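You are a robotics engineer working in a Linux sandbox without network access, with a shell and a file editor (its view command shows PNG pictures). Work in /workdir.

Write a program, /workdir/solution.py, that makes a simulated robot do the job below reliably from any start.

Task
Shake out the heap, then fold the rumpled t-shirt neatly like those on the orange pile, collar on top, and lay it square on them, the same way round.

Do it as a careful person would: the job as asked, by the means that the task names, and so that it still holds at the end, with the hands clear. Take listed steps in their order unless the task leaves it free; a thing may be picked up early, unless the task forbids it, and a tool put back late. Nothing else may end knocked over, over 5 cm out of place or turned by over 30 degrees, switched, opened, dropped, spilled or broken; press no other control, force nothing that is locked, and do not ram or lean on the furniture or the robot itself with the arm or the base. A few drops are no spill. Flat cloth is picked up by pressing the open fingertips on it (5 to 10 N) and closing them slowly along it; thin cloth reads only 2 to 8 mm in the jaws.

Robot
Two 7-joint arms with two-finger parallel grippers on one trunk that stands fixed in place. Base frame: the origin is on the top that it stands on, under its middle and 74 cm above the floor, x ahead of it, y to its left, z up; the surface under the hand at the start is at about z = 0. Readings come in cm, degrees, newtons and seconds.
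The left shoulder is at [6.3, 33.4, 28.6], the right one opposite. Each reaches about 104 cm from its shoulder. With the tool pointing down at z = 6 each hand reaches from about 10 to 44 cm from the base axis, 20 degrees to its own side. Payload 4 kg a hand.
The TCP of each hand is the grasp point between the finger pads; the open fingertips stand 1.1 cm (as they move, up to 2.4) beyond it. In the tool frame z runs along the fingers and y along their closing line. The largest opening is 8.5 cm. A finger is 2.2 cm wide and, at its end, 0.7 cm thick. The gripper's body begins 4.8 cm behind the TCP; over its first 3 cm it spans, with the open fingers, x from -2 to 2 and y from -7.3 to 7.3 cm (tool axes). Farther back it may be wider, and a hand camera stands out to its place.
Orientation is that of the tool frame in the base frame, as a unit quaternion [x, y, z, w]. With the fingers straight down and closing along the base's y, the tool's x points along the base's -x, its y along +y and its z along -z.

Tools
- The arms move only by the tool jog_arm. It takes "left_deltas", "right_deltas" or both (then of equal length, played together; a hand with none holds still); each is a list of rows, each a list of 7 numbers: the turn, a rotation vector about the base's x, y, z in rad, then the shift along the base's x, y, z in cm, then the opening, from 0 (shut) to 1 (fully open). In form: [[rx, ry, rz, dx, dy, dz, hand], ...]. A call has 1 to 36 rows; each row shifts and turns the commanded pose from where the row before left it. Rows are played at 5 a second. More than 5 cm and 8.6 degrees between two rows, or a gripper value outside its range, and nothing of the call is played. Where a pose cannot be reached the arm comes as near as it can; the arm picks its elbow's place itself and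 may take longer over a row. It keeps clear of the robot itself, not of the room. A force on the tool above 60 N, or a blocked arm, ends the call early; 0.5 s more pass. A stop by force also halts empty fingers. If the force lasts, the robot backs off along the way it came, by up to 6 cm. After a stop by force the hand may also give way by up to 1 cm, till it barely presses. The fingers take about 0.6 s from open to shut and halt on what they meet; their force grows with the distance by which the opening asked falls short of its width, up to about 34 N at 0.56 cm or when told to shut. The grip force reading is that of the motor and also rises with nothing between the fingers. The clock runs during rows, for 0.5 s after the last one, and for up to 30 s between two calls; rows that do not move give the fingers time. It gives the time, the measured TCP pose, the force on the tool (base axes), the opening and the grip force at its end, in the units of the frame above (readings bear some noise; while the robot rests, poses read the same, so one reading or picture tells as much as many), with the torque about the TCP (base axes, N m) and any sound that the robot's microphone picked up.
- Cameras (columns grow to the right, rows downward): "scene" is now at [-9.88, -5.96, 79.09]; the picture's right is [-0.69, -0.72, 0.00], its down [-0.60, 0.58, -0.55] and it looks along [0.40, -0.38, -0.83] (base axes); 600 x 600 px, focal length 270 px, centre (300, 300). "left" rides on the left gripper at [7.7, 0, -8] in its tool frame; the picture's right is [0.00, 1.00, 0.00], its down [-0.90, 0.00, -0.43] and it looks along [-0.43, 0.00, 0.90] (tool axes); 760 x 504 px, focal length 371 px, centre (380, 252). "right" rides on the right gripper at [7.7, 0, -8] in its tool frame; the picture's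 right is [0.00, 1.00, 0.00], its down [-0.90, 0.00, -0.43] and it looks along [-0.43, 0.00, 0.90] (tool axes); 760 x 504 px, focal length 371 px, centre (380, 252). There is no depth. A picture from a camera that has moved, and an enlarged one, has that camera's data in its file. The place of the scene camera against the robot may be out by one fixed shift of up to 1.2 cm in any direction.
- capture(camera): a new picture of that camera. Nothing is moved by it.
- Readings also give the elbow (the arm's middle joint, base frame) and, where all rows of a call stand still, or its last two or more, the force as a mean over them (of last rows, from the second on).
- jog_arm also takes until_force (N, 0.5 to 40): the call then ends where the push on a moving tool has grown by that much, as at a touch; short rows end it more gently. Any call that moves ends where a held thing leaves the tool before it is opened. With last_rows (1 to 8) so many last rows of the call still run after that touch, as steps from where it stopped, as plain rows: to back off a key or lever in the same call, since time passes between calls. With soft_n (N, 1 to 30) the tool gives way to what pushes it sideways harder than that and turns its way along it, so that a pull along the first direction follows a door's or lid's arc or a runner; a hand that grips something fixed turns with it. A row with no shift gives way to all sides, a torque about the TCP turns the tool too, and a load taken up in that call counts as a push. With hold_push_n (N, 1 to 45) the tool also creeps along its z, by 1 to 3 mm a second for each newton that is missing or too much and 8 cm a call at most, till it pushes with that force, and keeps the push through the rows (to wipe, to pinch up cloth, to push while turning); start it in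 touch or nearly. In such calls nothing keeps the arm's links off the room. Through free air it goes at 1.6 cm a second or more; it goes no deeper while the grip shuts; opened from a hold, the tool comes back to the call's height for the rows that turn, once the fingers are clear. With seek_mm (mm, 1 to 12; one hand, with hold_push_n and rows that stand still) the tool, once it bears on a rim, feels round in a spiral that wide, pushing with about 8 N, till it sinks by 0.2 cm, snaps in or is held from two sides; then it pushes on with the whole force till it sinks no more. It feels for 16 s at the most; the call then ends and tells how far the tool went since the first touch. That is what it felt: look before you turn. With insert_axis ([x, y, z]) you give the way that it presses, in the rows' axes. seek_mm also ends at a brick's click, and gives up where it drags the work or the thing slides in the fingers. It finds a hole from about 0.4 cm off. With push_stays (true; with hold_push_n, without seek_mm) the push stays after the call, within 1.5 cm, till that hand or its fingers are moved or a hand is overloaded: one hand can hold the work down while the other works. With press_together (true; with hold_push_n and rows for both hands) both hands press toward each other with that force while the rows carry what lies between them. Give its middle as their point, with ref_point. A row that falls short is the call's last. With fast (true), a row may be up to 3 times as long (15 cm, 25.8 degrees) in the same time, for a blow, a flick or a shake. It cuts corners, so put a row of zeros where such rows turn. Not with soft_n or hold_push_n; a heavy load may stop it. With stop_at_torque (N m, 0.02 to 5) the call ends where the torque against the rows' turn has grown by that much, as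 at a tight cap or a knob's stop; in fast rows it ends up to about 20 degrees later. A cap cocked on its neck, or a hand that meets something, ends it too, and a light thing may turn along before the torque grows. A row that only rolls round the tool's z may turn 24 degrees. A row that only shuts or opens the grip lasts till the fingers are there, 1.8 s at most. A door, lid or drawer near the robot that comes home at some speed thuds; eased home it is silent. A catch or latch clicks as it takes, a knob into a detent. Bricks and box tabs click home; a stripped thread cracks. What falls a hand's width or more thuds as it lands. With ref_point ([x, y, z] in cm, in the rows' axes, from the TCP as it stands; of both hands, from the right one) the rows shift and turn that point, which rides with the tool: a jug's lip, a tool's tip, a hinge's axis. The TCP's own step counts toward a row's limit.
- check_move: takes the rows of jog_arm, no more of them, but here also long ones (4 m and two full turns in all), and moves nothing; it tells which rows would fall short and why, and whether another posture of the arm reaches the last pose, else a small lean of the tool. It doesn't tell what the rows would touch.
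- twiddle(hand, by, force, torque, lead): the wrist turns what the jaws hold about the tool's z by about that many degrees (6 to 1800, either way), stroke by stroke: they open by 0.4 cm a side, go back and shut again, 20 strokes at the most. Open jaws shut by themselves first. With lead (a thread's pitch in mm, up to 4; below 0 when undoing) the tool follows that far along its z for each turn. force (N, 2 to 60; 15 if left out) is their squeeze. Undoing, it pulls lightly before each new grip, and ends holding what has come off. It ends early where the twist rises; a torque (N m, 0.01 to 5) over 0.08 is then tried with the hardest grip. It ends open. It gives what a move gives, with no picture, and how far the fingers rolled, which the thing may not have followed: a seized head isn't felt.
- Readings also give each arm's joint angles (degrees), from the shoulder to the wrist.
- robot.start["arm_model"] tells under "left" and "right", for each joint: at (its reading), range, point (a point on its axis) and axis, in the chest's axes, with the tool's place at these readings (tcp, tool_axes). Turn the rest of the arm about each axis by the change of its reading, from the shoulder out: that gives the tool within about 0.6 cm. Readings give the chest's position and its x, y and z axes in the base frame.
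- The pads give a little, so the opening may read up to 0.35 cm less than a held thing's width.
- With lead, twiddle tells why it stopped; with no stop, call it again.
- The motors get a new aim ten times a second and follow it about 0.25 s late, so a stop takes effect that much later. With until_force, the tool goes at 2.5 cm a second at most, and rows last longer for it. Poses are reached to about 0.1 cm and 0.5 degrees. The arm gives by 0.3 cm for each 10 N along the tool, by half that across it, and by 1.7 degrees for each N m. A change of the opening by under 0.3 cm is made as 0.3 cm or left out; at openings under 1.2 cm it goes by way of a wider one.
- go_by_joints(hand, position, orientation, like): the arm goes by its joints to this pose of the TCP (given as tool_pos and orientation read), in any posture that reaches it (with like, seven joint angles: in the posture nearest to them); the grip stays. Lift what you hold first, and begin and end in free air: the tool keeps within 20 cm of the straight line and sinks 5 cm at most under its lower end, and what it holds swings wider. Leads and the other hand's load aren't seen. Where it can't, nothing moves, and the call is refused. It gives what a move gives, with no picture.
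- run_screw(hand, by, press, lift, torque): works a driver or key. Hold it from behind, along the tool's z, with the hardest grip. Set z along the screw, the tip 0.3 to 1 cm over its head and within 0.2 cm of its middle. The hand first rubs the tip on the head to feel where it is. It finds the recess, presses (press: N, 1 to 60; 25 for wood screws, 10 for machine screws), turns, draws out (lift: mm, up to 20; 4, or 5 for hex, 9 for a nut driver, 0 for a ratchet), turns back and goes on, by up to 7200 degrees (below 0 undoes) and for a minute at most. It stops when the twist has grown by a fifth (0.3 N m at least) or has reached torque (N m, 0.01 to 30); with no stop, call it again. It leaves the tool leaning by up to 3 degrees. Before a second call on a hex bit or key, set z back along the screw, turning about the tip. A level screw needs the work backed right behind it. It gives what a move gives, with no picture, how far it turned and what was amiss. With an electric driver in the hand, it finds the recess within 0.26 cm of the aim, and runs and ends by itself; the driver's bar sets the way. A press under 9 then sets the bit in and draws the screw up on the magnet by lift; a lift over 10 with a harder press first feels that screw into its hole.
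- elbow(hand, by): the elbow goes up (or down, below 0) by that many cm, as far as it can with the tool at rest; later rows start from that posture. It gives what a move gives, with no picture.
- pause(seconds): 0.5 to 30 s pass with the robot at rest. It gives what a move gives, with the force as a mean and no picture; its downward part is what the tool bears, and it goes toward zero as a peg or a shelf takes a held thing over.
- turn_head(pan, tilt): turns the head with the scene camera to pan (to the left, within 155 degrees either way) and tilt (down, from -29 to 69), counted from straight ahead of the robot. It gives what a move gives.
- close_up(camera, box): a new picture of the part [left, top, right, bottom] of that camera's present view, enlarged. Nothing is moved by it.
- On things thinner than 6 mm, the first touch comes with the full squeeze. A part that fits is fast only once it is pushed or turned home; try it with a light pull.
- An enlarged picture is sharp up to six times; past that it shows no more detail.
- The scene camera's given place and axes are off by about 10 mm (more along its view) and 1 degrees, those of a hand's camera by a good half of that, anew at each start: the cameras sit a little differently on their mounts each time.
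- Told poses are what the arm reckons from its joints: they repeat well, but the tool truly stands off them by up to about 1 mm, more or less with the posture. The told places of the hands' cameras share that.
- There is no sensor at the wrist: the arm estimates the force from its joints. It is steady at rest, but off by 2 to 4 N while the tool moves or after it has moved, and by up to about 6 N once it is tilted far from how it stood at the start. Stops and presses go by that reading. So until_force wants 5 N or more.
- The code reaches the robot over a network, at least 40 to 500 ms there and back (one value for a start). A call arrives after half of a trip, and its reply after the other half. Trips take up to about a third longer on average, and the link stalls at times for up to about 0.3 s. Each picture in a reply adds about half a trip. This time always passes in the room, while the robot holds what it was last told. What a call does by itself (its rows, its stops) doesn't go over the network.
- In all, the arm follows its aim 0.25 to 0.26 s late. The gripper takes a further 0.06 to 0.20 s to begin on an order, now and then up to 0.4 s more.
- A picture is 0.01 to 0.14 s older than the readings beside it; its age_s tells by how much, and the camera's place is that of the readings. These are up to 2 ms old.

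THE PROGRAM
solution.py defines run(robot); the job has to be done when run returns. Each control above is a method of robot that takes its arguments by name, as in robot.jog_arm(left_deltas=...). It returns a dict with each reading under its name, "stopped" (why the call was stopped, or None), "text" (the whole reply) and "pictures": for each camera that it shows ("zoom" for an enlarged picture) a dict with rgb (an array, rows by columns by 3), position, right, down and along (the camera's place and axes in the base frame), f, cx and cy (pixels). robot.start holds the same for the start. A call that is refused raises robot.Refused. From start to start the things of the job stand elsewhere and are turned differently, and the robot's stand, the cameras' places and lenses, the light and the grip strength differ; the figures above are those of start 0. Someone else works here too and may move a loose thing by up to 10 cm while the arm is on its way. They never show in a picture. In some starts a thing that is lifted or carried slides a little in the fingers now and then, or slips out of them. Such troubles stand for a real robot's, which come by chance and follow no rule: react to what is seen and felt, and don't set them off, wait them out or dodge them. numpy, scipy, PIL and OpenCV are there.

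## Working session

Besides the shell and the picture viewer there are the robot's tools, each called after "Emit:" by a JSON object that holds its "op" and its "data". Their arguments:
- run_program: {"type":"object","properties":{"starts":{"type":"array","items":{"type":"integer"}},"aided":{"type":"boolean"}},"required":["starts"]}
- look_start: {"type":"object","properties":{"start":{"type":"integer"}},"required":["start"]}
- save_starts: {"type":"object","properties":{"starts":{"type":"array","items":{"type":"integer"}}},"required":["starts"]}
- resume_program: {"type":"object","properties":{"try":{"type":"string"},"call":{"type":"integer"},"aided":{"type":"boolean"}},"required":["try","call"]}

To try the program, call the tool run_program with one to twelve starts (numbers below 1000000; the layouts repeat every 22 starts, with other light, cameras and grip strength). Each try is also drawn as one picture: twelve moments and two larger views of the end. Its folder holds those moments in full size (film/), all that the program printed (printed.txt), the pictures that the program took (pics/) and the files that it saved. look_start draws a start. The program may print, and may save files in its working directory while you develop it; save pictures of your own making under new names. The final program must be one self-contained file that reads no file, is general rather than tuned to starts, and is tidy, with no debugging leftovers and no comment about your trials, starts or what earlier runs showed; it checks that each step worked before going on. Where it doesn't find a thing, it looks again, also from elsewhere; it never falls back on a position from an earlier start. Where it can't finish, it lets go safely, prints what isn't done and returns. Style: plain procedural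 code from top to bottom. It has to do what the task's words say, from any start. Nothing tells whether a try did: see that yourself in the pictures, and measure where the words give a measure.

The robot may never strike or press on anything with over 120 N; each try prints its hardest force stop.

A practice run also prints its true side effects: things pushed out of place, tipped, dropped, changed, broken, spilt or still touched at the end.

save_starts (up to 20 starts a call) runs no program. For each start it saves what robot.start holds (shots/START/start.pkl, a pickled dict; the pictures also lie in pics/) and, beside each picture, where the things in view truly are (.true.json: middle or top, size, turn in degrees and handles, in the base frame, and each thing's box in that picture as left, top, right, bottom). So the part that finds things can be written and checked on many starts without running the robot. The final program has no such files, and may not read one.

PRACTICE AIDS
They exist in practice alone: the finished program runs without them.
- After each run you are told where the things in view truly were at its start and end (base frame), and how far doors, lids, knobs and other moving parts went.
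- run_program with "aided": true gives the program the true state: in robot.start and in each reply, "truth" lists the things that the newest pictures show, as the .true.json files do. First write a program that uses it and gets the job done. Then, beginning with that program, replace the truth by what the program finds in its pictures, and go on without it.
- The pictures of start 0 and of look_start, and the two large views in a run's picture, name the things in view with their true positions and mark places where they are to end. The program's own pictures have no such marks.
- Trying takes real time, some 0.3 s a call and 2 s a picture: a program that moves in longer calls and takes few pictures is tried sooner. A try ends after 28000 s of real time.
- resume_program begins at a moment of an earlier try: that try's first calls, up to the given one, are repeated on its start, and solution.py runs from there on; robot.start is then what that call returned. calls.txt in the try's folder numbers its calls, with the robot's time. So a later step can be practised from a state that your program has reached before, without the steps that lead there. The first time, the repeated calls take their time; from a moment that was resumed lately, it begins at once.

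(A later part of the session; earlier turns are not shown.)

```bash
cd /workdir; cat src/30_arms.py src/40_moves.py
```

```text
# ---------------------------------------------------------------- the arms' geometry
# A pose is [x, y, z, yaw, lean x, lean y, opening]: yaw is the heading of the hand's camera side, the lean is
# how far (degrees) and which way the fingers point off straight down, and the opening is in cm.

UPPER_ARM, FOREARM, HAND = 42.1, 31.4, 31.0
FULL_OPENING, PINCH_OPENING = 8.5, 3.5
# Balls (x, y, z, radius) in the tool's frame that cover the hand; the first four open with the fingers.
HAND_BALLS = np.array([[0, 0.3, 1.0, 1.2], [0, -0.3, 1.0, 1.2], [0, 1.5, -2.5, 1.7], [0, -1.5, -2.5, 1.7],
                       [0, 5.2, -7, 2.0], [0, -5.2, -7, 2.0], [0, 0, -9, 4.0], [8.3, 0, -9.2, 3.0],
                       [5, 2.7, -15.5, 2.6], [5, -2.7, -15.5, 2.6], [0, 0, -15, 4.5], [0, 0, -23, 5.2],
                       [0, 0, -HAND, 7.0]])
RADII = np.r_[HAND_BALLS[:, 3], 6.0, 6.0, 7.5, 6.5, 6.5, 6.5]
ELBOW_DRIFT = np.r_[np.zeros(len(HAND_BALLS)), 1.0, 2.0, 3.0, 1.0]  # more room for an elbow that is not known
LEANS = np.vstack([[0, 0]] + [tilt * unit(np.arange(0, 360, 360 / n)) for tilt, n in
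                              ((10, 8), (20, 12), (30, 16), (42, 16), (55, 16), (70, 20), (85, 20))])


def changed(pose, shift=(0, 0, 0), opening=None):
    """The pose, shifted and with another opening."""
    pose = np.array(pose, float)
    pose[..., :3] += shift
    if opening is not None:
        pose[..., 6] = opening
    return pose


def tool_turn(poses):
    poses = np.atleast_2d(poses)
    zero = np.zeros(len(poses))
    return (Rotation.from_rotvec(np.radians(np.c_[poses[:, 5], -poses[:, 4], zero]))
            * Rotation.from_rotvec(np.radians(np.c_[zero, zero, poses[:, 3]])) * Rotation.from_quat([1, 0, 0, 0]))


def poses_of(places, turns, opening):
    """Poses for the TCP's places and the tool's turns."""
    fingers = turns.apply(UP).reshape(-1, 3)
    lean = normed(fingers[:, :2]) * np.degrees(np.arccos(np.clip(-fingers[:, 2:], -1, 1)))
    upright = Rotation.from_rotvec(np.radians(np.c_[-lean[:, 1], lean[:, 0], 0 * lean[:, 0]])) * turns
    return np.c_[np.reshape(places, (-1, 3)), angle(upright.apply([1, 0, 0])), lean, np.full(len(lean), opening)]


def chain(hand, joints):
    """For rows of joint angles: a point on each joint's axis, the axes, and the tool's place and turn."""
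    model, joints = known.model[hand], np.atleast_2d(joints)
    turn, shift, points, axes = np.eye(3)[None], known.chest[None], [], []
    for point, axis, change in zip(model["point"], model["axis"], np.radians(joints - model["at"]).T):
        step = Rotation.from_rotvec(change[:, None] * normed(axis)).as_matrix()
        place = turn @ point + shift
        turn = turn @ step
        shift = place - turn @ point
        points.append(turn @ point + shift)
        axes.append(turn @ axis)
    return np.stack(points, 1), np.stack(axes, 1), turn @ model["tcp"] + shift, turn @ model["tool_axes"].T


def joint_room(hand, joints):
    low, high = known.model[hand]["range"].T
    return np.minimum(joints - low, high - joints)


def stepped(hand, joints, pose, free=1.0):
    """The joint angles after the smallest move of the free joints toward the pose, which is how the arm moves."""
    points, axes, tcp, turn = chain(hand, joints)
    slopes = np.concatenate([np.cross(axes, tcp[:, None] - points), 30 * axes], 2).transpose(0, 2, 1)
    error = np.c_[pose[:3] - tcp, 30 * (tool_turn(pose) * Rotation.from_matrix(turn).inv()).as_rotvec()]
    for _ in range(3):
        step = np.degrees(np.linalg.pinv(slopes * free, 1e-3) @ error[..., None])[..., 0]
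        after = joints + step / np.maximum(abs(step).max(1, keepdims=True) / 25, 1)
        if joint_room(hand, after).min() > -1e-6:
            break
        free = free * (joint_room(hand, after) > 0)[:, None]
    return np.clip(after, *known.model[hand]["range"].T)


def postures(hand, pose):
    """Joint angles that reach the pose with the elbow straight up, and swung a little to either side."""
    heading = angle(arm_shape(hand, pose)[0][0, len(HAND_BALLS) - 1] - known.shoulder[hand])
    ways = np.sign(known.model[hand]["axis"][:, 2])
    joints = np.array([[heading * ways[0], 25, twist, 85, 0, 75, (pose[3] - heading) * ways[6]]
                       for twist in (0, -20, 20, -40, 40)])
    for _ in range(14):
        joints = stepped(hand, joints, pose, np.arange(7) != 2)
    return joints[length(chain(hand, joints)[2] - pose[:3]) < 0.5]


def arm_shape(hand, poses, joints=None):
    """The balls that cover the arm at each pose, and the room (about cm) that its joints have left.

    Without joint angles, the elbow is taken to point straight up.
    """
    poses = np.atleast_2d(poses)
    axes, shoulder = tool_turn(poses).as_matrix(), known.shoulder[hand]
    local = np.tile(HAND_BALLS[:, :3], (len(poses), 1, 1))
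    local[:, :4, 1] += np.sign(HAND_BALLS[:4, 1]) * poses[:, 6:] / 2
    balls = poses[:, None, :3] + local @ axes.transpose(0, 2, 1)
    wrist = balls[:, -1]
    if joints is None:
        span, out = length(wrist - shoulder), normed(wrist - shoulder)
        cos = np.clip((UPPER_ARM ** 2 + span ** 2 - FOREARM ** 2) / (2 * UPPER_ARM * span), -1, 1)[:, None]
        elbow = shoulder + UPPER_ARM * (cos * out + np.sqrt(1 - cos ** 2) * normed(UP - out[:, 2:] * out))
        forearm, heading = normed(wrist - elbow), angle(out)
        bend = np.degrees(np.arccos(np.clip((forearm * axes[:, :, 2]).sum(1), -1, 1)))
        hinge, level = np.cross(forearm, axes[:, :, 2]), at(unit(heading + 90), 0)
        hinge = hinge * np.sign((hinge * level).sum(1, keepdims=True) + 0.1) + 0.05 * level
        roll = angle(np.c_[-(hinge * axes[:, :, 1]).sum(1), (hinge * axes[:, :, 0]).sum(1)])
        roll = poses[:, 3] - heading + wrap(roll - poses[:, 3] + heading)
        forward = ((elbow - shoulder)[:, :2] * unit(heading)).sum(1)
        room = np.minimum.reduce([72.5 - span, span - 25, (114 - bend) / 3, 0.7 + bend / 9, (166 - abs(roll)) / 5,
                                  length(wrist[:, :2] - shoulder[:2]) - 12, (135 - abs(heading)) / 5,
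                                  (forward + 22) / 6])
    else:
        points, _, tcp, turn = chain(hand, joints)
        short = length(tcp - poses[:, :3]) + 10 * length((turn - axes).reshape(-1, 9))
        elbow, room = points[:, 3], np.atleast_2d(joint_room(hand, joints)).min(1) / 4 + 1.2
        room = room - 2 * np.maximum(short - 0.5, 0) * (room < 2.5)
    links = [wrist + (elbow - wrist) * k for k in (1 / 3, 2 / 3, 1)]
    links += [elbow + (shoulder - elbow) * k for k in (1 / 3, 2 / 3, 1)]
    return np.concatenate([balls, np.stack(links, 1)], 1), room


def present_shape(hand):
    return arm_shape(hand, known.pose[hand], np.array(known.reading[hand + "_joint angles"]))[0]


def wall_distances(xy):
    """How far points are from the back wall and from the end wall."""
    xy = np.asarray(xy)[..., :2]
    return known.room[1] - xy @ unit(known.room[0]), known.room[2] - xy @ unit(known.room[0] + 90)


def gaps(balls, radii, others, other_radii):
    d = balls[..., :, None, :] - others[..., None, :, :]
    return (np.sqrt(np.einsum("...i,...i", d, d)) - radii[:, None] - other_radii).min((-1, -2))


def pile_distance(xy):
    beyond = abs(within(xy, known.pile)) - known.pile_size / 2
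    return length(np.maximum(beyond, 0)) + np.minimum(beyond.max(-1), 0)


def room_clearance(balls, drift=0.0):
    """The least room (cm) between an arm's balls and the walls, the table and the pile."""
    moving, radii, n = balls[:, :-2], RADII[:-2], len(HAND_BALLS)
    rooms = [np.minimum(*wall_distances(moving)) - radii - drift, (moving[..., 2] - radii)[:, 4:] - 1]
    if known.pile is not None:
        rooms.append(np.maximum(pile_distance(moving[:, 2:n]), moving[:, 2:n, 2] - known.pile_top) - radii[2:n] + 1.5)
    return np.hstack(rooms).min(1)


def clearance(hand, poses, other_balls=None, joints=None):
    """The least room (about cm) that each pose leaves: to joint limits, the room, the trunk and both arms."""
    balls, play_left = arm_shape(hand, poses, joints)
    moving, radii, n = balls[:, :-2], RADII[:-2], len(HAND_BALLS)
    trunk = np.hypot(np.maximum(abs(moving[..., 0] + 2) - 4, 0), moving[..., 1]) - 5 - radii
    rooms = [play_left, room_clearance(balls, ELBOW_DRIFT if joints is None else 0), trunk.min(1),
             gaps(balls[:, :n], RADII[:n], balls[:, -2:], RADII[-2:])]
    for shoulder in known.shoulder.values():
        above = np.maximum(moving[:, :n, 2] - shoulder[2], 0)
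        rooms.append((np.hypot(length(moving[:, :n, :2] - shoulder[:2]), above) - 5 - radii[:n]).min(1))
    if other_balls is not None:
        rooms.append(gaps(balls[:, 4:-1], RADII[4:-1], other_balls[..., 4:, :], RADII[4:]) - 1)
    return np.minimum.reduce(rooms)


def between(poses, count):
    """The path through the poses with so many steps to each leg."""
    poses = np.asarray(poses, float)
    part = np.arange(1, count + 1)[:, None] / count
    steps = poses[..., :-1, None, :] + part * np.diff(poses, axis=-2)[..., None, :]
    return steps.reshape(*poses.shape[:-2], -1, poses.shape[-1])


def other_shape(hand, paths):
    """The balls of the other arm: along its path if it has one, else where it is."""
    return arm_shape(OTHER[hand], paths[OTHER[hand]])[0] if OTHER[hand] in paths else present_shape(OTHER[hand])


def path_clearance(paths):
    """The least room along the hands' paths (of equal length); a hand without one stays where it is."""
    dense = {h: between(paths[h], 4) for h in paths}
    return min(clearance(h, dense[h], other_shape(h, dense)).min() for h in paths)


def strain(room):
    return np.maximum(3.5 - room, 0) ** 2 + 40 * np.maximum(1 - room, 0)


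def opened(poses, outward, opening=PINCH_OPENING):
    """The poses with the fingers open, the inner one where the shut fingertips were."""
    poses = np.atleast_2d(poses)
    _, across, along = tool_turn(poses).as_matrix().transpose(2, 0, 1)
    sweep = across * np.sign(across[:, :2] @ unit(outward))[:, None] * opening / 2
    return changed(poses, sweep + along * (finger_length(0) - finger_length(opening)), opening)


def best_leans(hand, points, yaws, outward, others):
    """For the best of the yaws: (cost, poses) with the shut fingertips at the points, leaning only as needed.

    With an outward heading the path starts with a pinch, which needs both fingertips level.
    """
    best = (np.inf, None)
    for yaw, extra in sorted(yaws, key=lambda option: option[1]):
        if extra > best[0]:
            break
        first = known.pose[hand][None, 4:6] if outward is None else np.arange(-40, 41, 10)[:, None] * unit(yaw[0])
        total, before, came, stages = np.zeros(len(first)), first, [], []
        for i, point in enumerate(points):
            leans = np.vstack([first, LEANS[length(LEANS) < 45 + 1.5 * point[2]]]) if i else first
            poses = np.c_[np.tile([*point, yaw[i]], (len(leans), 1)), leans, np.zeros(len(leans))]
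            poses[:, :3] = hand_point(poses)
            room = clearance(hand, poses if i or outward is None else opened(poses, outward),
                             None if others is None else others[i % len(others)])
            change = length(leans[:, None] - before[None])
            ways = total + 0.12 * change + 0.002 * change ** 2
            came.append(ways.argmin(1))
            total, before = ways.min(1) + strain(room) + (0.02 if i else 0.08) * length(leans), leans
            stages.append(poses)
            if total.min() + extra > best[0]:
                break
        else:
            picks = [int(total.argmin())]
            for step in came[:0:-1]:
                picks.insert(0, step[picks[0]])
            best = total.min() + extra, np.array([stage[k] for stage, k in zip(stages, picks)])
    return best


def finger_length(opening):
    """How far the fingertips stand beyond the TCP."""
    return np.minimum(np.sqrt(5.71 ** 2 - (np.asarray(opening) / 2 - 0.49) ** 2) - 3.2, 2.45)


def hand_point(tip_poses):
    """Where the TCP is when the fingertips are at the pose's point; leaning tips stand on their lower edge."""
    tip_poses = np.atleast_2d(tip_poses)
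    axes = tool_turn(tip_poses).as_matrix()
    return (tip_poses[:, :3] - finger_length(tip_poses[:, 6:]) * axes[:, :, 2]
            + 0.9 * abs(axes[:, 2, :1]) * UP)


def yaw_choices(hand, point, closing, slack):
    """(yaw, cost) for each way to have the fingers close within slack degrees of a heading."""
    heading = angle(point[:2] - known.shoulder[hand][:2])
    yaws = []
    for off in np.arange(-slack, slack + 1, 15 if slack < 60 else 30):
        for side in (90, -90):
            yaw = heading + wrap(closing + off + side - heading)
            if abs(yaw - heading) < 165:
                yaws.append((yaw, 0.08 * abs(off) * (slack < 90) + 0.015 * abs(yaw - heading)))
    return yaws


def plan_strokes(points, outward=None, slack=15, turn=0.0):
    """(cost, poses) for one or both hands' fingertips to run through their points together.

    The hands turn by about turn (in all, or up to each point). With outward, the heading from the cloth to its
    edge, the first points are pinches; without, the hands go on from where they are.
    """
    paths, costs = {}, {}
    for hand in (list(points) * 2)[:2 * len(points) - 1]:
        other, part = OTHER[hand], np.linspace(0, 1, len(points[hand]))
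        turns = turn * part if np.isscalar(turn) else np.asarray(turn)
        in_the_way = other in paths or (other not in points and not known.pose[other][6])
        if outward is None:
            yaws = [(known.pose[hand][3] + turns + off * part, 0.06 * abs(off))
                    for off in range(-slack, slack + 1, 30 if slack > 15 else 15)]
        else:
            yaws = [(yaw + turns, cost) for yaw, cost in yaw_choices(hand, points[hand][0], outward, slack)]
        costs[hand], paths[hand] = best_leans(hand, np.asarray(points[hand], float), yaws, outward,
                                              other_shape(hand, paths) if in_the_way else None)
    return sum(costs.values()) + strain(path_clearance(paths) + 1), paths


# ---------------------------------------------------------------- moving

def measured_pose(hand, near_yaw):
    pose = poses_of(known.reading[hand + "_tool_pos"], Rotation.from_quat(known.reading[hand + "_orientation"]),
                    min(known.reading[hand + "_width"], FULL_OPENING))[0]
    pose[3] = near_yaw + wrap(pose[3] - near_yaw)
    return pose


def joints_now(hand):
    return np.array(known.reading[hand + "_joint angles"])


def fingertips(hand):
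    pose = known.pose[hand]
    return 2 * pose[:3] - hand_point(pose)[0]


def rows_through(paths, step=4.8, turn=8.0):
    """The hands' paths, cut into equal numbers of poses a row apart."""
    counts = np.max([np.maximum(length(np.diff(path[:, :3], axis=0)) / step, length(np.diff(path[:, 3:6], axis=0)) / turn)
                     for path in paths.values()], 0)
    counts = np.maximum(np.ceil(counts - 1e-6), 1).astype(int)
    return {h: np.vstack([path[:1]] + [between(path[i:i + 2], n) for i, n in enumerate(counts)])
            for h, path in paths.items()}


def from_here(paths):
    return {h: np.vstack([known.pose[h], path]) for h, path in paths.items()}


def foreseen(hand, starts, poses):
    """The joint angles at each of the poses (first axis) for each start, as the elbow drifts on the way."""
    joints = [np.atleast_2d(starts)]
    for pose in between(poses, 2):
        joints.append(stepped(hand, joints[-1], pose))
    return np.array(joints[::2])


def foreseen_room(hand, starts, rows):
    """The room that the arm will have at each row, for each of its starting postures, and its joint angles."""
    other, joints = OTHER[hand], foreseen(hand, starts, rows[hand])
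    beside = present_shape(other)
    if other in rows:
        beside = arm_shape(other, rows[other], foreseen(other, joints_now(other), rows[other])[:, 0])[0]
    return np.array([clearance(hand, rows[hand], beside, joints[:, k]) for k in range(joints.shape[1])]), joints


def swing_room(hand, posture):
    """The room that the arm has while its joints go straight to the posture."""
    joints = between([joints_now(hand), posture], 12)
    places, turns = chain(hand, joints)[2:]
    poses = poses_of(places, Rotation.from_matrix(turns), known.pose[hand][6])
    strayed = length(places - known.pose[hand][:3]).max()
    return min(clearance(hand, poses, present_shape(OTHER[hand]), joints).min(), places[:, 2].min() - 5,
               (20 if known.pose[hand][6] else 6) - strayed)


@remembered
def other_postures(hand, *all_joints):
    """The postures into which the arm can swing from these joint angles, with its tool staying about where it is."""
    return [posture for posture in postures(hand, known.pose[hand]) if swing_room(hand, posture) > 1]


def plan_postures(paths):
    """(cost, postures) from which the arms keep clearest along the paths, and end with elbows up and wrists not turned over."""
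    count = len(next(iter(paths.values())))
    rows = rows_through(from_here({**paths, **{h: [known.pose[h]] * count for h in HANDS if h not in paths}}))
    total, chosen = 0, {}
    for hand in rows:
        starts = np.vstack([joints_now(hand), *other_postures(hand, *(tuple(joints_now(h)) for h in HANDS))])
        room, joints = foreseen_room(hand, starts, rows)
        cost = strain(room[:, 1:]).max(1) + 0.05 * np.maximum(abs(joints[[0, -1], :, 2]) - 45, 0).sum(0)
        cost += 25 * ((joints[-1, :, 5] < 0) & (abs(joints[-1, :, 4]) > 90))
        cost[1:] += 2.5 + 0.01 * abs(starts[1:, 2])
        total += cost.min()
        if cost.argmin():
            chosen[hand] = starts[cost.argmin()]
    return total, chosen


def ready_elbows(paths):
    """In free air: give each arm its best posture for the paths. True if they keep clear then."""
    for hand, posture in plan_postures(paths)[1].items():
        pose = known.pose[hand]
        log('   reset',hand,joints_now(hand),'->',posture)
        try:
            known.reading = known.robot.go_by_joints(hand=hand, position=pose[:3].tolist(), like=posture.tolist(),
                                                     orientation=tool_turn(pose).as_quat()[0].tolist())
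        except known.robot.Refused as e:
            log('   refused',e)
            continue
        pose[:6] = measured_pose(hand, pose[3])[:6]
    rows = rows_through(from_here(paths))
    return not any(len(tight_rows(foreseen_room(h, joints_now(h), rows)[0][0])) for h in paths)


def tight_rows(room):
    return np.flatnonzero(room < min(-0.3, room[0] - 0.4))


def safe_rows(rows):
    """How many rows can be played before an arm comes too near the room. Elbows are raised where that helps."""
    count = len(next(iter(rows.values()))) - 1
    for hand in rows:
        for last_try in (False, True):
            room, joints = foreseen_room(hand, joints_now(hand), rows)
            tight = tight_rows(room[0])
            if not len(tight) or abs(joints[tight[0], 0, 2]) < 30:
                break
            if tight[0] > 4:
                count = min(count, tight[0] - 3)
            if tight[0] > 4 or last_try or abs(joints[0, 0, 2]) < 25:
                break
            log('   raise',hand,tight)
            known.reading = known.robot.elbow(hand=hand, by=15)
        count = min([count, *(tight_rows(room_clearance(arm_shape(hand, rows[hand], joints[:, 0])[0])) - 1)])
    if count < 1:
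        raise Failed("an arm would come too near something")
    return int(count)


def play(paths, step=4.8, **options):
    """Play the hands' lists of poses together, in rows of at most step cm. True if they were carried out."""
    rows = rows_through(from_here(paths), step, 24.0 if options.get("fast") else 8.0)
    while len(next(iter(rows.values()))) > 1:
        count, deltas = safe_rows({h: poses[:37] for h, poses in rows.items()}), {}
        for hand, poses in rows.items():
            turns = tool_turn(poses[:count + 1])
            deltas[hand + "_deltas"] = np.c_[(turns[1:] * turns[:-1].inv()).as_rotvec(),
                                             np.diff(poses[:count + 1, :3], axis=0),
                                             np.clip(poses[1:count + 1, 6] / FULL_OPENING, 0, 1)].tolist()
            rows[hand], known.pose[hand] = poses[count:], poses[count].copy()
        known.reading = known.robot.jog_arm(**deltas, **options)
        for hand in paths:
            known.pose[hand][:6] = measured_pose(hand, known.pose[hand][3])[:6]
        if known.reading["stopped"] or "out of reach" in known.reading["text"]:
            return False
    return True


def duration(paths):
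    """About how many rows the paths (poses along the last axis but one) take."""
    legs = np.diff(paths, axis=-2)
    return np.maximum(length(legs[..., :3]) / 4.8, length(legs[..., 3:6]) / 8).sum(-1)


def detours(hand, goal, count):
    """The straight way to the goal and random ways round, each through two poses in between."""
    rng, start, shoulder = np.random.default_rng(count), known.pose[hand], known.shoulder[hand][:2]
    ways = np.tile(start + np.array([[0], [1 / 3], [2 / 3], [1]]) * (goal - start), (count, 1, 1))
    size = np.linspace(0, 1, count)[:, None, None]
    part = np.sort(rng.random((count, 2, 1)), 1)
    ways[1:, 1:3, 3:6] = (start + part * (goal - start))[1:, :, 3:6]
    ends = np.array([start[:2], goal[:2]]) - shoulder
    ways[1::2, 1:3, :2] = shoulder + np.linspace(*length(ends), 4)[1:3, None] * unit(np.linspace(*angle(ends), 4)[1:3])
    ways[:, 1:3, :3] += size * (rng.normal(0, 11, (count, 1, 3)) + rng.normal(0, 5, (count, 2, 3)))
    ways[:, 1:3, 4:6] += size * rng.normal(0, 14, (count, 1, 2))
    ways[:, 1:3, 2] = np.maximum(ways[:, 1:3, 2], min(start[2], goal[2]))
    return ways


def clear_ways(goals):
    """Clear ways for the hands to go to their goals together, the quickest first."""
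    first, last = (path_clearance({h: [end[h]] * 2 for h in goals}) for end in (known.pose, goals))
    needed = np.interp(np.arange(21), [0, 7, 13, 20], np.minimum([first - 0.3, 1.5, 1.5, max(last - 0.3, -1)], 1.5))
    for count in (1, 40, 250):
        ways = {h: detours(h, goals[h], count) for h in goals}
        dense = {h: between(ways[h], 7).reshape(-1, 7) for h in goals}
        room = np.min([clearance(h, dense[h], other_shape(h, dense)).reshape(count, -1) for h in goals], 0)
        for k in np.argsort(np.max([duration(w) for w in ways.values()], 0)):
            if (room[k] > needed).all() and (k or count == 1):
                yield {h: ways[h][k, 1 if k else 3:] for h in goals}


def cheapest(plans, good_enough):
    """The plan that costs least (its first item), trying no more once one is good enough."""
    best = (np.inf,)
    for plan in plans:
        best = min(best, plan, key=lambda option: option[0])
        if best[0] < good_enough:
            break
    return best


def went(goals):
    """Bring hands to their goal poses through free air: together if they can, else one after the other. True if so."""
    least = sum(strain(clearance(h, goals[h], other_shape(h, goals)))[0] for h in goals)
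    plan = cheapest(((plan_postures(way)[0] + 0.3 * k, way) for k, way in enumerate(islice(clear_ways(goals), 12))), least + 12)
    if plan[0] < np.inf and ready_elbows(plan[1]):
        if not play(plan[1]):
            raise Missed("a hand was held up on its way")
        return True
    for hand in HANDS if len(goals) == 2 else ():
        if path_clearance({hand: [goals[hand]] * 2}) > 0 and went({hand: goals[hand]}):
            return went({OTHER[hand]: goals[OTHER[hand]]})
    return False


def travel(*options):
    """Bring hands to the first of the sets of goals to which there is a clear way."""
    if not any(went(goals) for goals in options):
        raise Missed("no clear way for the hands")


def best_poses(poses, cost, count=4):
    """The few poses that cost least and differ from each other."""
    best, cost = [], cost.copy()
    for _ in range(count):
        best.append(poses[cost.argmin()])
        cost[duration(np.stack([0 * poses + best[-1], poses], 1)) < 4] = np.inf
    return best


def begin(robot):
    """Note the robot's shoulders and where its hands are."""
    known.robot, known.reading = robot, robot.start
    known.chest = np.array(robot.start["chest position"])
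    known.model = model = {h: {k: np.array(v) for k, v in robot.start["arm_model"][h].items()} for h in HANDS}
    known.shoulder = {h: known.chest + [*model[h]["point"][0][:2], model[h]["point"][1][2]] for h in HANDS}
    known.pose, known.pile = {}, None
    for hand in HANDS:
        heading = angle(robot.start[hand + "_tool_pos"] - known.shoulder[hand])
        known.pose[hand] = measured_pose(hand, heading + joints_now(hand)[6] * model[hand]["axis"][6][2])
    known.mount = {camera: np.zeros(6) for camera in ("scene",) + HANDS}
```

```bash
cd /workdir; cat src/50_looking.py src/60_table.py
```

```text
# ---------------------------------------------------------------- looking

PIXEL = 0.25  # cm, in plan views
CAMERA_PLACE = np.array([7.7, 0.0, -8.0])
CAMERA_SIGHT = np.array([-0.2, 0.0, 0.98])  # the middle of what the fingers leave free of a hand camera's view


def with_robot(pic, camera):
    """The picture with a mask of what the robot may hide in it."""
    balls = [between([[0, 0, 0, 6], [0, 0, 6, 6], [-1, 0, 26, 5.5], [-4, 0, 34, 3], [-11, 0, 56, 3]], 8)]
    for hand in HANDS:
        shape = np.c_[present_shape(hand)[0], RADII]
        own = len(HAND_BALLS) if hand == camera else 0
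        links = np.vstack([shape[[-8, -7, -4, -1]], [*at(shape[-1], 3), 5.0]])
        balls += [shape[own:len(HAND_BALLS)], between(links[2:] if own else links, 8)]
    balls = np.vstack(balls)
    depth = (balls[:, :3] - pic["position"]) @ pic["along"]
    balls, depth = balls[depth > balls[:, 3] + 2], depth[depth > balls[:, 3] + 2]
    rim = normed(np.cross(balls[:, None, :3] - pic["position"], at(unit(np.arange(0, 360, 20)), 0) @ [
        pic["right"], pic["down"], pic["along"]]))
    mask = np.zeros(pic["rgb"].shape[:2], np.uint8)
    for outline in project(pic, balls[:, None, :3] + (balls[:, None, 3:] + 0.4) * rim):
        cv2.fillConvexPoly(mask, np.clip(outline, -8000, 8000).astype(np.int32), 1)
    if camera != "scene":
        half = known.pose[camera][6] / 2
        to_camera = np.array([[0, 1, 0], [-0.903, 0, -0.43], [-0.43, 0, 0.903]]) * 1.0
        for side in (1, -1):
            finger = [[x, side * y, z] for x in (-1.6, 1.6) for y, z in
                      ((half - 0.5, 3), (half + 1.5, 3), (half + 3.5, -2), (8, -5), (0, -5), (half - 0.5, -3.5))]
            seen = (finger - CAMERA_PLACE) @ to_camera.T
            outline = [pic["cx"], pic["cy"]] + pic["f"] * seen[:, :2] / seen[:, 2:]
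            cv2.fillConvexPoly(mask, cv2.convexHull(outline.astype(np.int32)), 1)
    return dict(pic, robot=(mask > 0) & (redness(pic["rgb"]) < 0.3))


def take_picture(camera, points=None):
    """A new picture; of the scene camera, the part that holds the points can be had enlarged."""
    if points is None:
        pic = known.robot.capture(camera=camera)["pictures"][camera]
    else:
        pixels = project(known.scene, points)
        middle, size = (pixels.min(0) + pixels.max(0)) / 2, min(np.ptp(pixels, axis=0).max() / 2 + 4, 299)
        middle = np.clip(middle, size, 600 - size)
        box = [int(v) for v in (*(middle - size), *(middle + size))]
        pic = known.robot.close_up(camera=camera, box=box)["pictures"]["zoom"]
    return with_robot(corrected(pic, known.mount[camera]), camera)


def square(middle, size, step=PIXEL):
    steps = np.arange(-size / 2, size / 2, step)
    return np.stack(np.meshgrid(steps, steps), -1) + np.asarray(middle)[:2]


def view_of(pic, points):
    """What the picture shows at a grid of points: the colours, and what is seen and what is cloth."""
    pixels = project(pic, points)
    seen = sample((~pic["robot"]).astype(np.uint8), pixels) > 0
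    return SimpleNamespace(rgb=sample(pic["rgb"], pixels), seen=seen, pic=pic, xy=points[..., :2], z=points[0, 0, 2],
                           cloth=seen & (sample(redness(pic["rgb"]), pixels) > 0.33))


def plan_view(pic, middle, size, z):
    """The picture as seen from straight above at the height z."""
    return view_of(pic, at(square(middle, size), z))


def disc(radius):
    size = 2 * int(round(radius / PIXEL)) + 1
    return cv2.getStructuringElement(cv2.MORPH_ELLIPSE, (size, size))


def blobs(mask, least=15):
    """The mask's patches of at least so many square cm, holes filled, the largest first."""
    mask = cv2.morphologyEx(mask.astype(np.uint8), cv2.MORPH_CLOSE, disc(0.5))
    outlines = sorted(cv2.findContours(mask, cv2.RETR_EXTERNAL, cv2.CHAIN_APPROX_NONE)[0], key=cv2.contourArea)
    return [cv2.drawContours(np.zeros_like(mask), [o], 0, 1, -1) > 0
            for o in outlines[::-1] if cv2.contourArea(o) * PIXEL ** 2 >= least]


def viewing_poses(hand, target, distance, goals, not_yaws=(), slant=0.06):
    """Poses from which the hand's camera sees the target; slant is the cost of a degree off straight down."""
    heading = angle(target[:2] - known.shoulder[hand][:2])
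    poses = np.array([[0, 0, 0, heading + roll, *lean, FULL_OPENING] for roll in range(-150, 151, 20)
                      for lean in LEANS[length(LEANS) < 60]])
    axes = tool_turn(poses).as_matrix()
    sight = axes @ CAMERA_SIGHT
    poses[:, :3] = target - distance * sight - axes @ CAMERA_PLACE
    other = other_shape(hand, goals)
    cost = (strain(clearance(hand, poses, other) - 1) + slant * np.degrees(np.arccos(-sight[:, 2]))
            + 0.1 * duration(np.stack([0 * poses + known.pose[hand], poses], 1)))
    for yaw in not_yaws:
        cost += 0.2 * np.maximum(70 - abs(wrap(poses[:, 3] - yaw)), 0)
    return best_poses(poses, cost)


def aim_head(target):
    d = np.asarray(target) - known.scene["position"]
    known.reading = known.robot.turn_head(pan=float(angle(d)),
                                          tilt=float(min(angle([length(d[:2]), -d[2]]), 65)))
    known.scene = take_picture("scene")


def scene_picture(points):
    """An enlarged picture of the points from the scene camera, which turns to them if it has to."""
    if normed(points.mean(0) - known.scene["position"]) @ known.scene["along"] < 0.9:
        aim_head(points.mean(0))
    return take_picture("scene", points)


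def survey():
    """Find the walls and set the cameras right against each other. Gives the pictures that were taken."""
    shots = [(camera, with_robot(pic, camera)) for camera, pic in known.robot.start["pictures"].items()]
    known.scene = dict(shots)["scene"]
    known.room = find_corner([pic for _, pic in shots])
    yaws = {h: [known.pose[h][3]] for h in HANDS}
    for along in (20, 35):
        options = {}
        for hand in HANDS:
            side = wall_distances(known.shoulder[hand])[1] > wall_distances(known.shoulder[OTHER[hand]])[1]
            target = wall_foot(known.room, 0, along + 30.0 * side, -16.0)
            options[hand] = viewing_poses(hand, target, 45, {h: o[0] for h, o in options.items()}, yaws[hand], 0.02)
        travel(*(dict(zip(options, poses)) for poses in zip(*options.values())))
        yaws = {h: yaws[h] + [known.pose[h][3]] for h in HANDS}
        shots += [(hand, take_picture(hand)) for hand in HANDS]
        aim_head(at((wall_foot(known.room, 0, 0.0)[:2] * (0.7 if along == 20 else 0.25) + [10, 0]), 0))
        shots.append(("scene", known.scene))
    known.room, known.mount = calibrate(shots, known.room)
    known.scene = corrected(known.scene, known.mount["scene"])
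    return [(camera, corrected(pic, known.mount[camera])) for camera, pic in shots]


# ---------------------------------------------------------------- the pile and the free table

def common_view(pics, middle, size, z):
    """The plan view in which cloth is only what every picture that sees the place shows as cloth."""
    views = [plan_view(pic, middle, size, z) for pic in pics]
    seen = np.sum([view.seen for view in views], 0)
    cloth = np.sum([view.cloth for view in views], 0)
    back, end = wall_distances(views[0].xy)
    on_table = (back > 0) & (end > 0) & (back < TABLE_WIDTH + 5)
    return SimpleNamespace(xy=views[0].xy, seen=seen > 0, cloth=on_table & (cloth > 0.8 * seen))


def solid(mask):
    return np.any(blobs(mask) + [mask], 0)


def printed(view, blob):
    """The white print within a patch of cloth."""
    inner = cv2.erode(blob.astype(np.uint8), disc(1.0)) > 0
    return inner & view.seen & (redness(view.rgb) < 0.3) & (view.rgb.mean(2) > np.median(view.rgb[blob].mean(1)))


def box_of(view, blob):
    """The frame (x along the longer sides) and the size of the box round a patch, and how well it fills it."""
    blob = cv2.morphologyEx(blob.astype(np.uint8), cv2.MORPH_OPEN, disc(1.0)) > 0
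    middle, size, turn = cv2.minAreaRect(view.xy[blob].astype(np.float32))
    frame = np.array([*middle, turn + 90 * (size[1] > size[0])])
    return frame, np.array(sorted(size)[::-1]), blob.sum() * PIXEL ** 2 / np.prod(size)


def table_room(xy):
    """How far points are from the table's edges, from what stands on it and from what that hides of it."""
    xy, eye = np.asarray(xy)[..., :2], known.scene["position"]
    back, end = wall_distances(xy)
    rooms = [back, end, TABLE_WIDTH - back, known.room[2] + 32 - end, xy[..., 0] + 2, pile_distance(xy)]
    for post in [known.chest, *known.shoulder.values()]:
        shadow = (post[:2] - eye[:2]) * post[2] / (eye[2] - post[2])
        along = np.clip((xy - post[:2]) @ shadow / (shadow @ shadow), 0, 1)
        rooms.append(length(xy - post[:2] - along[..., None] * shadow) - 5.5)
    return np.minimum.reduce(rooms)


def map_reach():
    """For each hand, the most room that it can have with its fingertips at each point of a grid over the table."""
    grid = np.stack(np.meshgrid(np.arange(-20, 92, 4.0), np.arange(-88, 92, 4.0), np.arange(0, 80, 20.0),
                                indexing="ij"), -1)
    back, end = wall_distances(grid)
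    known.reach = {}
    for hand in HANDS:
        near = (np.minimum(back, end) > -3) & (back < TABLE_WIDTH + 15) & (length(grid - known.shoulder[hand]) < 95)
        points = grid[near]
        heading = angle(points - known.shoulder[hand])
        best = np.full(len(points), -6.0)
        for tilt, way in [(0, 0)] + [(t, w) for t in (25, 50, 75) for w in (0, -50, 50, -100, 100, 180)]:
            for roll in (0, -70, 70, -140, 140):
                rows = np.flatnonzero((best < 4 - 0.025 * tilt) & (tilt < 30 + 1.5 * points[:, 2]))
                poses = np.c_[points[rows], heading[rows] + roll, tilt * unit(heading[rows] + way), 0 * rows]
                poses[:, :3] = hand_point(poses)
                best[rows] = np.maximum(best[rows], np.minimum(clearance(hand, poses), 4.5) - 0.025 * tilt)
        known.reach[hand] = np.full(grid.shape[:3], -6.0)
        known.reach[hand][near] = best


def reach_cost(hand, points):
    cells = (np.asarray(points) - [-20, -88, 0]) / [4, 4, 20]
    return strain(map_coordinates(known.reach[hand], np.moveaxis(cells, -1, 0), order=1, mode="nearest") - 0.5)


def pair_cost(left, right):
    """The cost of the two hands running through these points: for their reach, and for coming near each other."""
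    part = np.array([1.0, 0.75, 0.5])[:, None]
    arms = [known.shoulder[h][:2] + part * (p[..., None, :2] - known.shoulder[h][:2]) for h, p in zip(HANDS, (left, right))]
    gap = length(arms[0][..., :, None, :] - arms[1][..., None, :, :]).min((-1, -2))
    crossing = 0.15 * np.maximum(20 - gap, 0) ** 2 + 0.2 * np.maximum(right[..., 1] - left[..., 1] + 2, 0) ** 2
    return reach_cost("left", left).max(-1) + reach_cost("right", right).max(-1) + crossing.max(-1)


def covered(outline):
    """Points a few cm apart that cover the polygon."""
    outline = np.array(outline, float)
    rim = np.vstack([between([a, b], int(length(b - a) / 6) + 1) for a, b in zip(outline, np.roll(outline, -1, 0))])
    return np.vstack([rim] + [rim.mean(0) + part * (rim[::n] - rim.mean(0)) for part, n in ((0.7, 2), (0.35, 4))])


def best_frames(lying, reach, count=1, margin=3.0, apart=5.0):
    """(cost, frame) of the best places for a motion that leaves cloth within the outline; reach gives its own cost."""
    lying = np.asarray(lying, float)
    spots = np.stack(np.meshgrid(np.arange(-20, 90, 2.0), np.arange(-80, 80, 2.0)), -1).reshape(-1, 2)
    spots = spots[table_room(spots) > 4]
    frames = np.c_[np.repeat(spots, 36, 0), np.tile(np.arange(0, 360, 10), len(spots))]
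    frames[:, :2] = placed(-lying.mean(0, keepdims=True), frames)[:, 0]
    room = table_room(placed(lying, frames)).min(1)
    frames = frames[room > min(room.max(), margin) - 9]
    cost = reach(frames)
    kept = np.argsort(cost)[:4000]
    frames, room = frames[kept], table_room(placed(covered(lying), frames[kept]))
    cost = cost[kept] + 0.25 * np.maximum(margin - room.min(1), 0) ** 2 + np.maximum(-room, 0).sum(1)
    cost -= 0.05 * room.min(1)
    middles, best = placed(lying.mean(0, keepdims=True), frames)[:, 0], []
    for _ in range(count):
        k = cost.argmin()
        best.append((cost[k], frames[k]))
        cost[length(middles - middles[k]) + abs(wrap(frames[:, 2] - frames[k, 2])) / 4 < apart] = np.inf
    return best


def resting_poses(hand, beside, spots=()):
    """Poses well clear of the other arm at the poses beside, which hide few of the spots."""
    poses = np.array([[*at(known.shoulder[hand][:2] + out * unit(heading), z), heading + roll, *(tilt * unit(heading)),
                       PINCH_OPENING]
                      for out, z, tilt in ((30, 22, 0), (40, 22, 0), (34, 36, 0), (52, 45, 45), (24, 42, 0), (50, 72, 75))
                      for heading in range(-100, 101, 10) for roll in (-80, 0, 80)])
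    room = np.min([clearance(hand, poses, other) for other in arm_shape(OTHER[hand], beside)[0]], 0)
    cost = strain(room - 1) + 0.15 * duration(np.stack([0 * poses + known.pose[hand], poses], 1))
    cost += 0.1 * np.maximum(20 - SIGNS[hand] * poses[:, 1], 0)
    if len(spots):
        balls = arm_shape(hand, poses)[0] - known.scene["position"]
        along = balls @ normed(spots - known.scene["position"]).T
        cost += 120 * (length(balls)[..., None] ** 2 - along ** 2 < (RADII[:, None] + 1) ** 2).any(1).mean(1)
    return best_poses(poses, cost)


def make_way(hand, path):
    """Take the other hand, if it is free, out of the way of this hand's path."""
    other, path = OTHER[hand], np.vstack([path[0], between(path, 2)])
    beside = clearance(hand, path, present_shape(other))
    if known.pose[other][6] and (beside < np.minimum(clearance(hand, path), 6)).any():
        travel(*({other: pose} for pose in resting_poses(other, np.vstack([known.pose[hand], path]))))


def look_down(target, size, z, hands=HANDS, distance=42):
    """A plan view round the target from whichever of the free hands can look down on it best."""
    target = at(target, z)
    hand = min(hands, key=lambda h: reach_cost(h, target[None] + 30 * UP)[0] + 0.05 * length(target - known.pose[h][:3]))
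    other, asides = OTHER[hand], [{}]
    if other in hands and length(known.pose[other][:2] - target[:2]) < 0.5 * size + 10:
        above = [[*at(target, 30), angle(target - known.shoulder[hand]), 0, 0, FULL_OPENING]]
        asides = [{other: pose} for pose in resting_poses(other, above)[:3]] + asides
    travel(*({**aside, hand: pose} for aside in asides for pose in viewing_poses(hand, target, distance, aside)[:5 - len(asides)]))
    return plan_view(take_picture(hand), target, size, z)


def stand_back(middle, radius):
    """Take both arms out of the scene camera's sight of the table round the middle."""
    spots = at(middle[:2] + covered(radius * unit(np.arange(0, 360, 45))), 0)
    spots = spots[table_room(spots) > 0]
    rights = resting_poses("right", [[36, 55, 22, 35, 0, 0, 0]], spots)
    lefts = resting_poses("left", rights[0], spots)
    travel(*({"left": left, "right": right} for left, right in zip(lefts, rights)))


def watch(middle, size, z):
    """A plan view round the middle from the scene camera, with both arms out of its sight."""
    stand_back(middle, 0.4 * size)
    return plan_view(scene_picture(at(middle[:2] + 0.5 * size * unit(np.arange(0, 360, 30)), z)), middle, size, z)


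def print_height(pics, middle):
    """The height at which the pictures agree best on what lies round the middle."""
    heights, agreement = np.arange(0.6, 10, 0.2), []
    for z in heights:
        views = [plan_view(pic, middle, 14, z) for pic in pics]
        greys = [redness(view.rgb).ravel() for view in views if view.seen.mean() > 0.9]
        agreement.append(np.corrcoef(greys).mean() if len(greys) > 1 else 0)
    return heights[np.argmax(agreement)]


def measure_pile(view, heap):
    """Note the pile's frame (x toward its collar) and size from a plan view at the height of its top."""
    own = length(view.xy - view.xy.mean((0, 1))) < length(view.xy - heap) + 4
    found = blobs(cv2.morphologyEx(solid(view.cloth & own).astype(np.uint8), cv2.MORPH_OPEN, disc(3)), 250)
    if not found or not printed(view, found[0]).any():
        raise Failed("the pile was not seen")
    known.pile, known.pile_size, _ = box_of(view, found[0])
    if within(view.xy[printed(view, found[0])], known.pile)[:, 0].mean() > 0:
        known.pile[2] += 180
    known.pile_face = face(view.pic, known.pile, 18, view.z)
    log('pile',known.pile,known.pile_size); dbg(view,'pile',found[0])


def face(pic, frame, size, z):
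    """How orange the picture is on a square round the frame's origin, in the frame's axes."""
    grid = square((0, 0), size)
    return cv2.GaussianBlur(sample(redness(pic["rgb"]), project(pic, at(placed(grid, frame), z))), (0, 0), 0.4 / PIXEL)


def find_face(pic, z):
    """(likeness, frame) of the folded shirt near the pile's place that looks most like the pile's top one."""
    matches = []
    for turn in range(-30, 31):
        frame = known.pile + [0, 0, turn]
        likeness = cv2.matchTemplate(face(pic, frame, 42, z), known.pile_face, cv2.TM_CCOEFF_NORMED)
        _, best, _, cell = cv2.minMaxLoc(likeness)
        matches.append((best, np.array([*placed([PIXEL * np.array(cell) - 12], frame)[0], frame[2]])))
    return max(matches, key=lambda match: match[0])


def find_pile_and_heap(pics):
    """Tell the pile from the heap, measure the pile from above, and give the heap's middle."""
    view = common_view(pics, (30, 0), 170, 3.0)
    cores = blobs(cv2.morphologyEx(solid(view.cloth).astype(np.uint8), cv2.MORPH_OPEN, disc(4)), 120)
    if len(cores) < 2:
        raise Failed("the pile and the heap were not both seen")
    cores = sorted(cores[:2], key=lambda blob: -box_of(view, blob)[2] * blob.sum() ** 0.25)
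    pile, heap = (view.xy[blob].mean(0) for blob in cores)
    close = look_down(pile, 44, 4.0).pic
    known.pile_top = print_height([close] + pics, pile)
    measure_pile(plan_view(close, pile, 44, known.pile_top), heap)
    return heap
```

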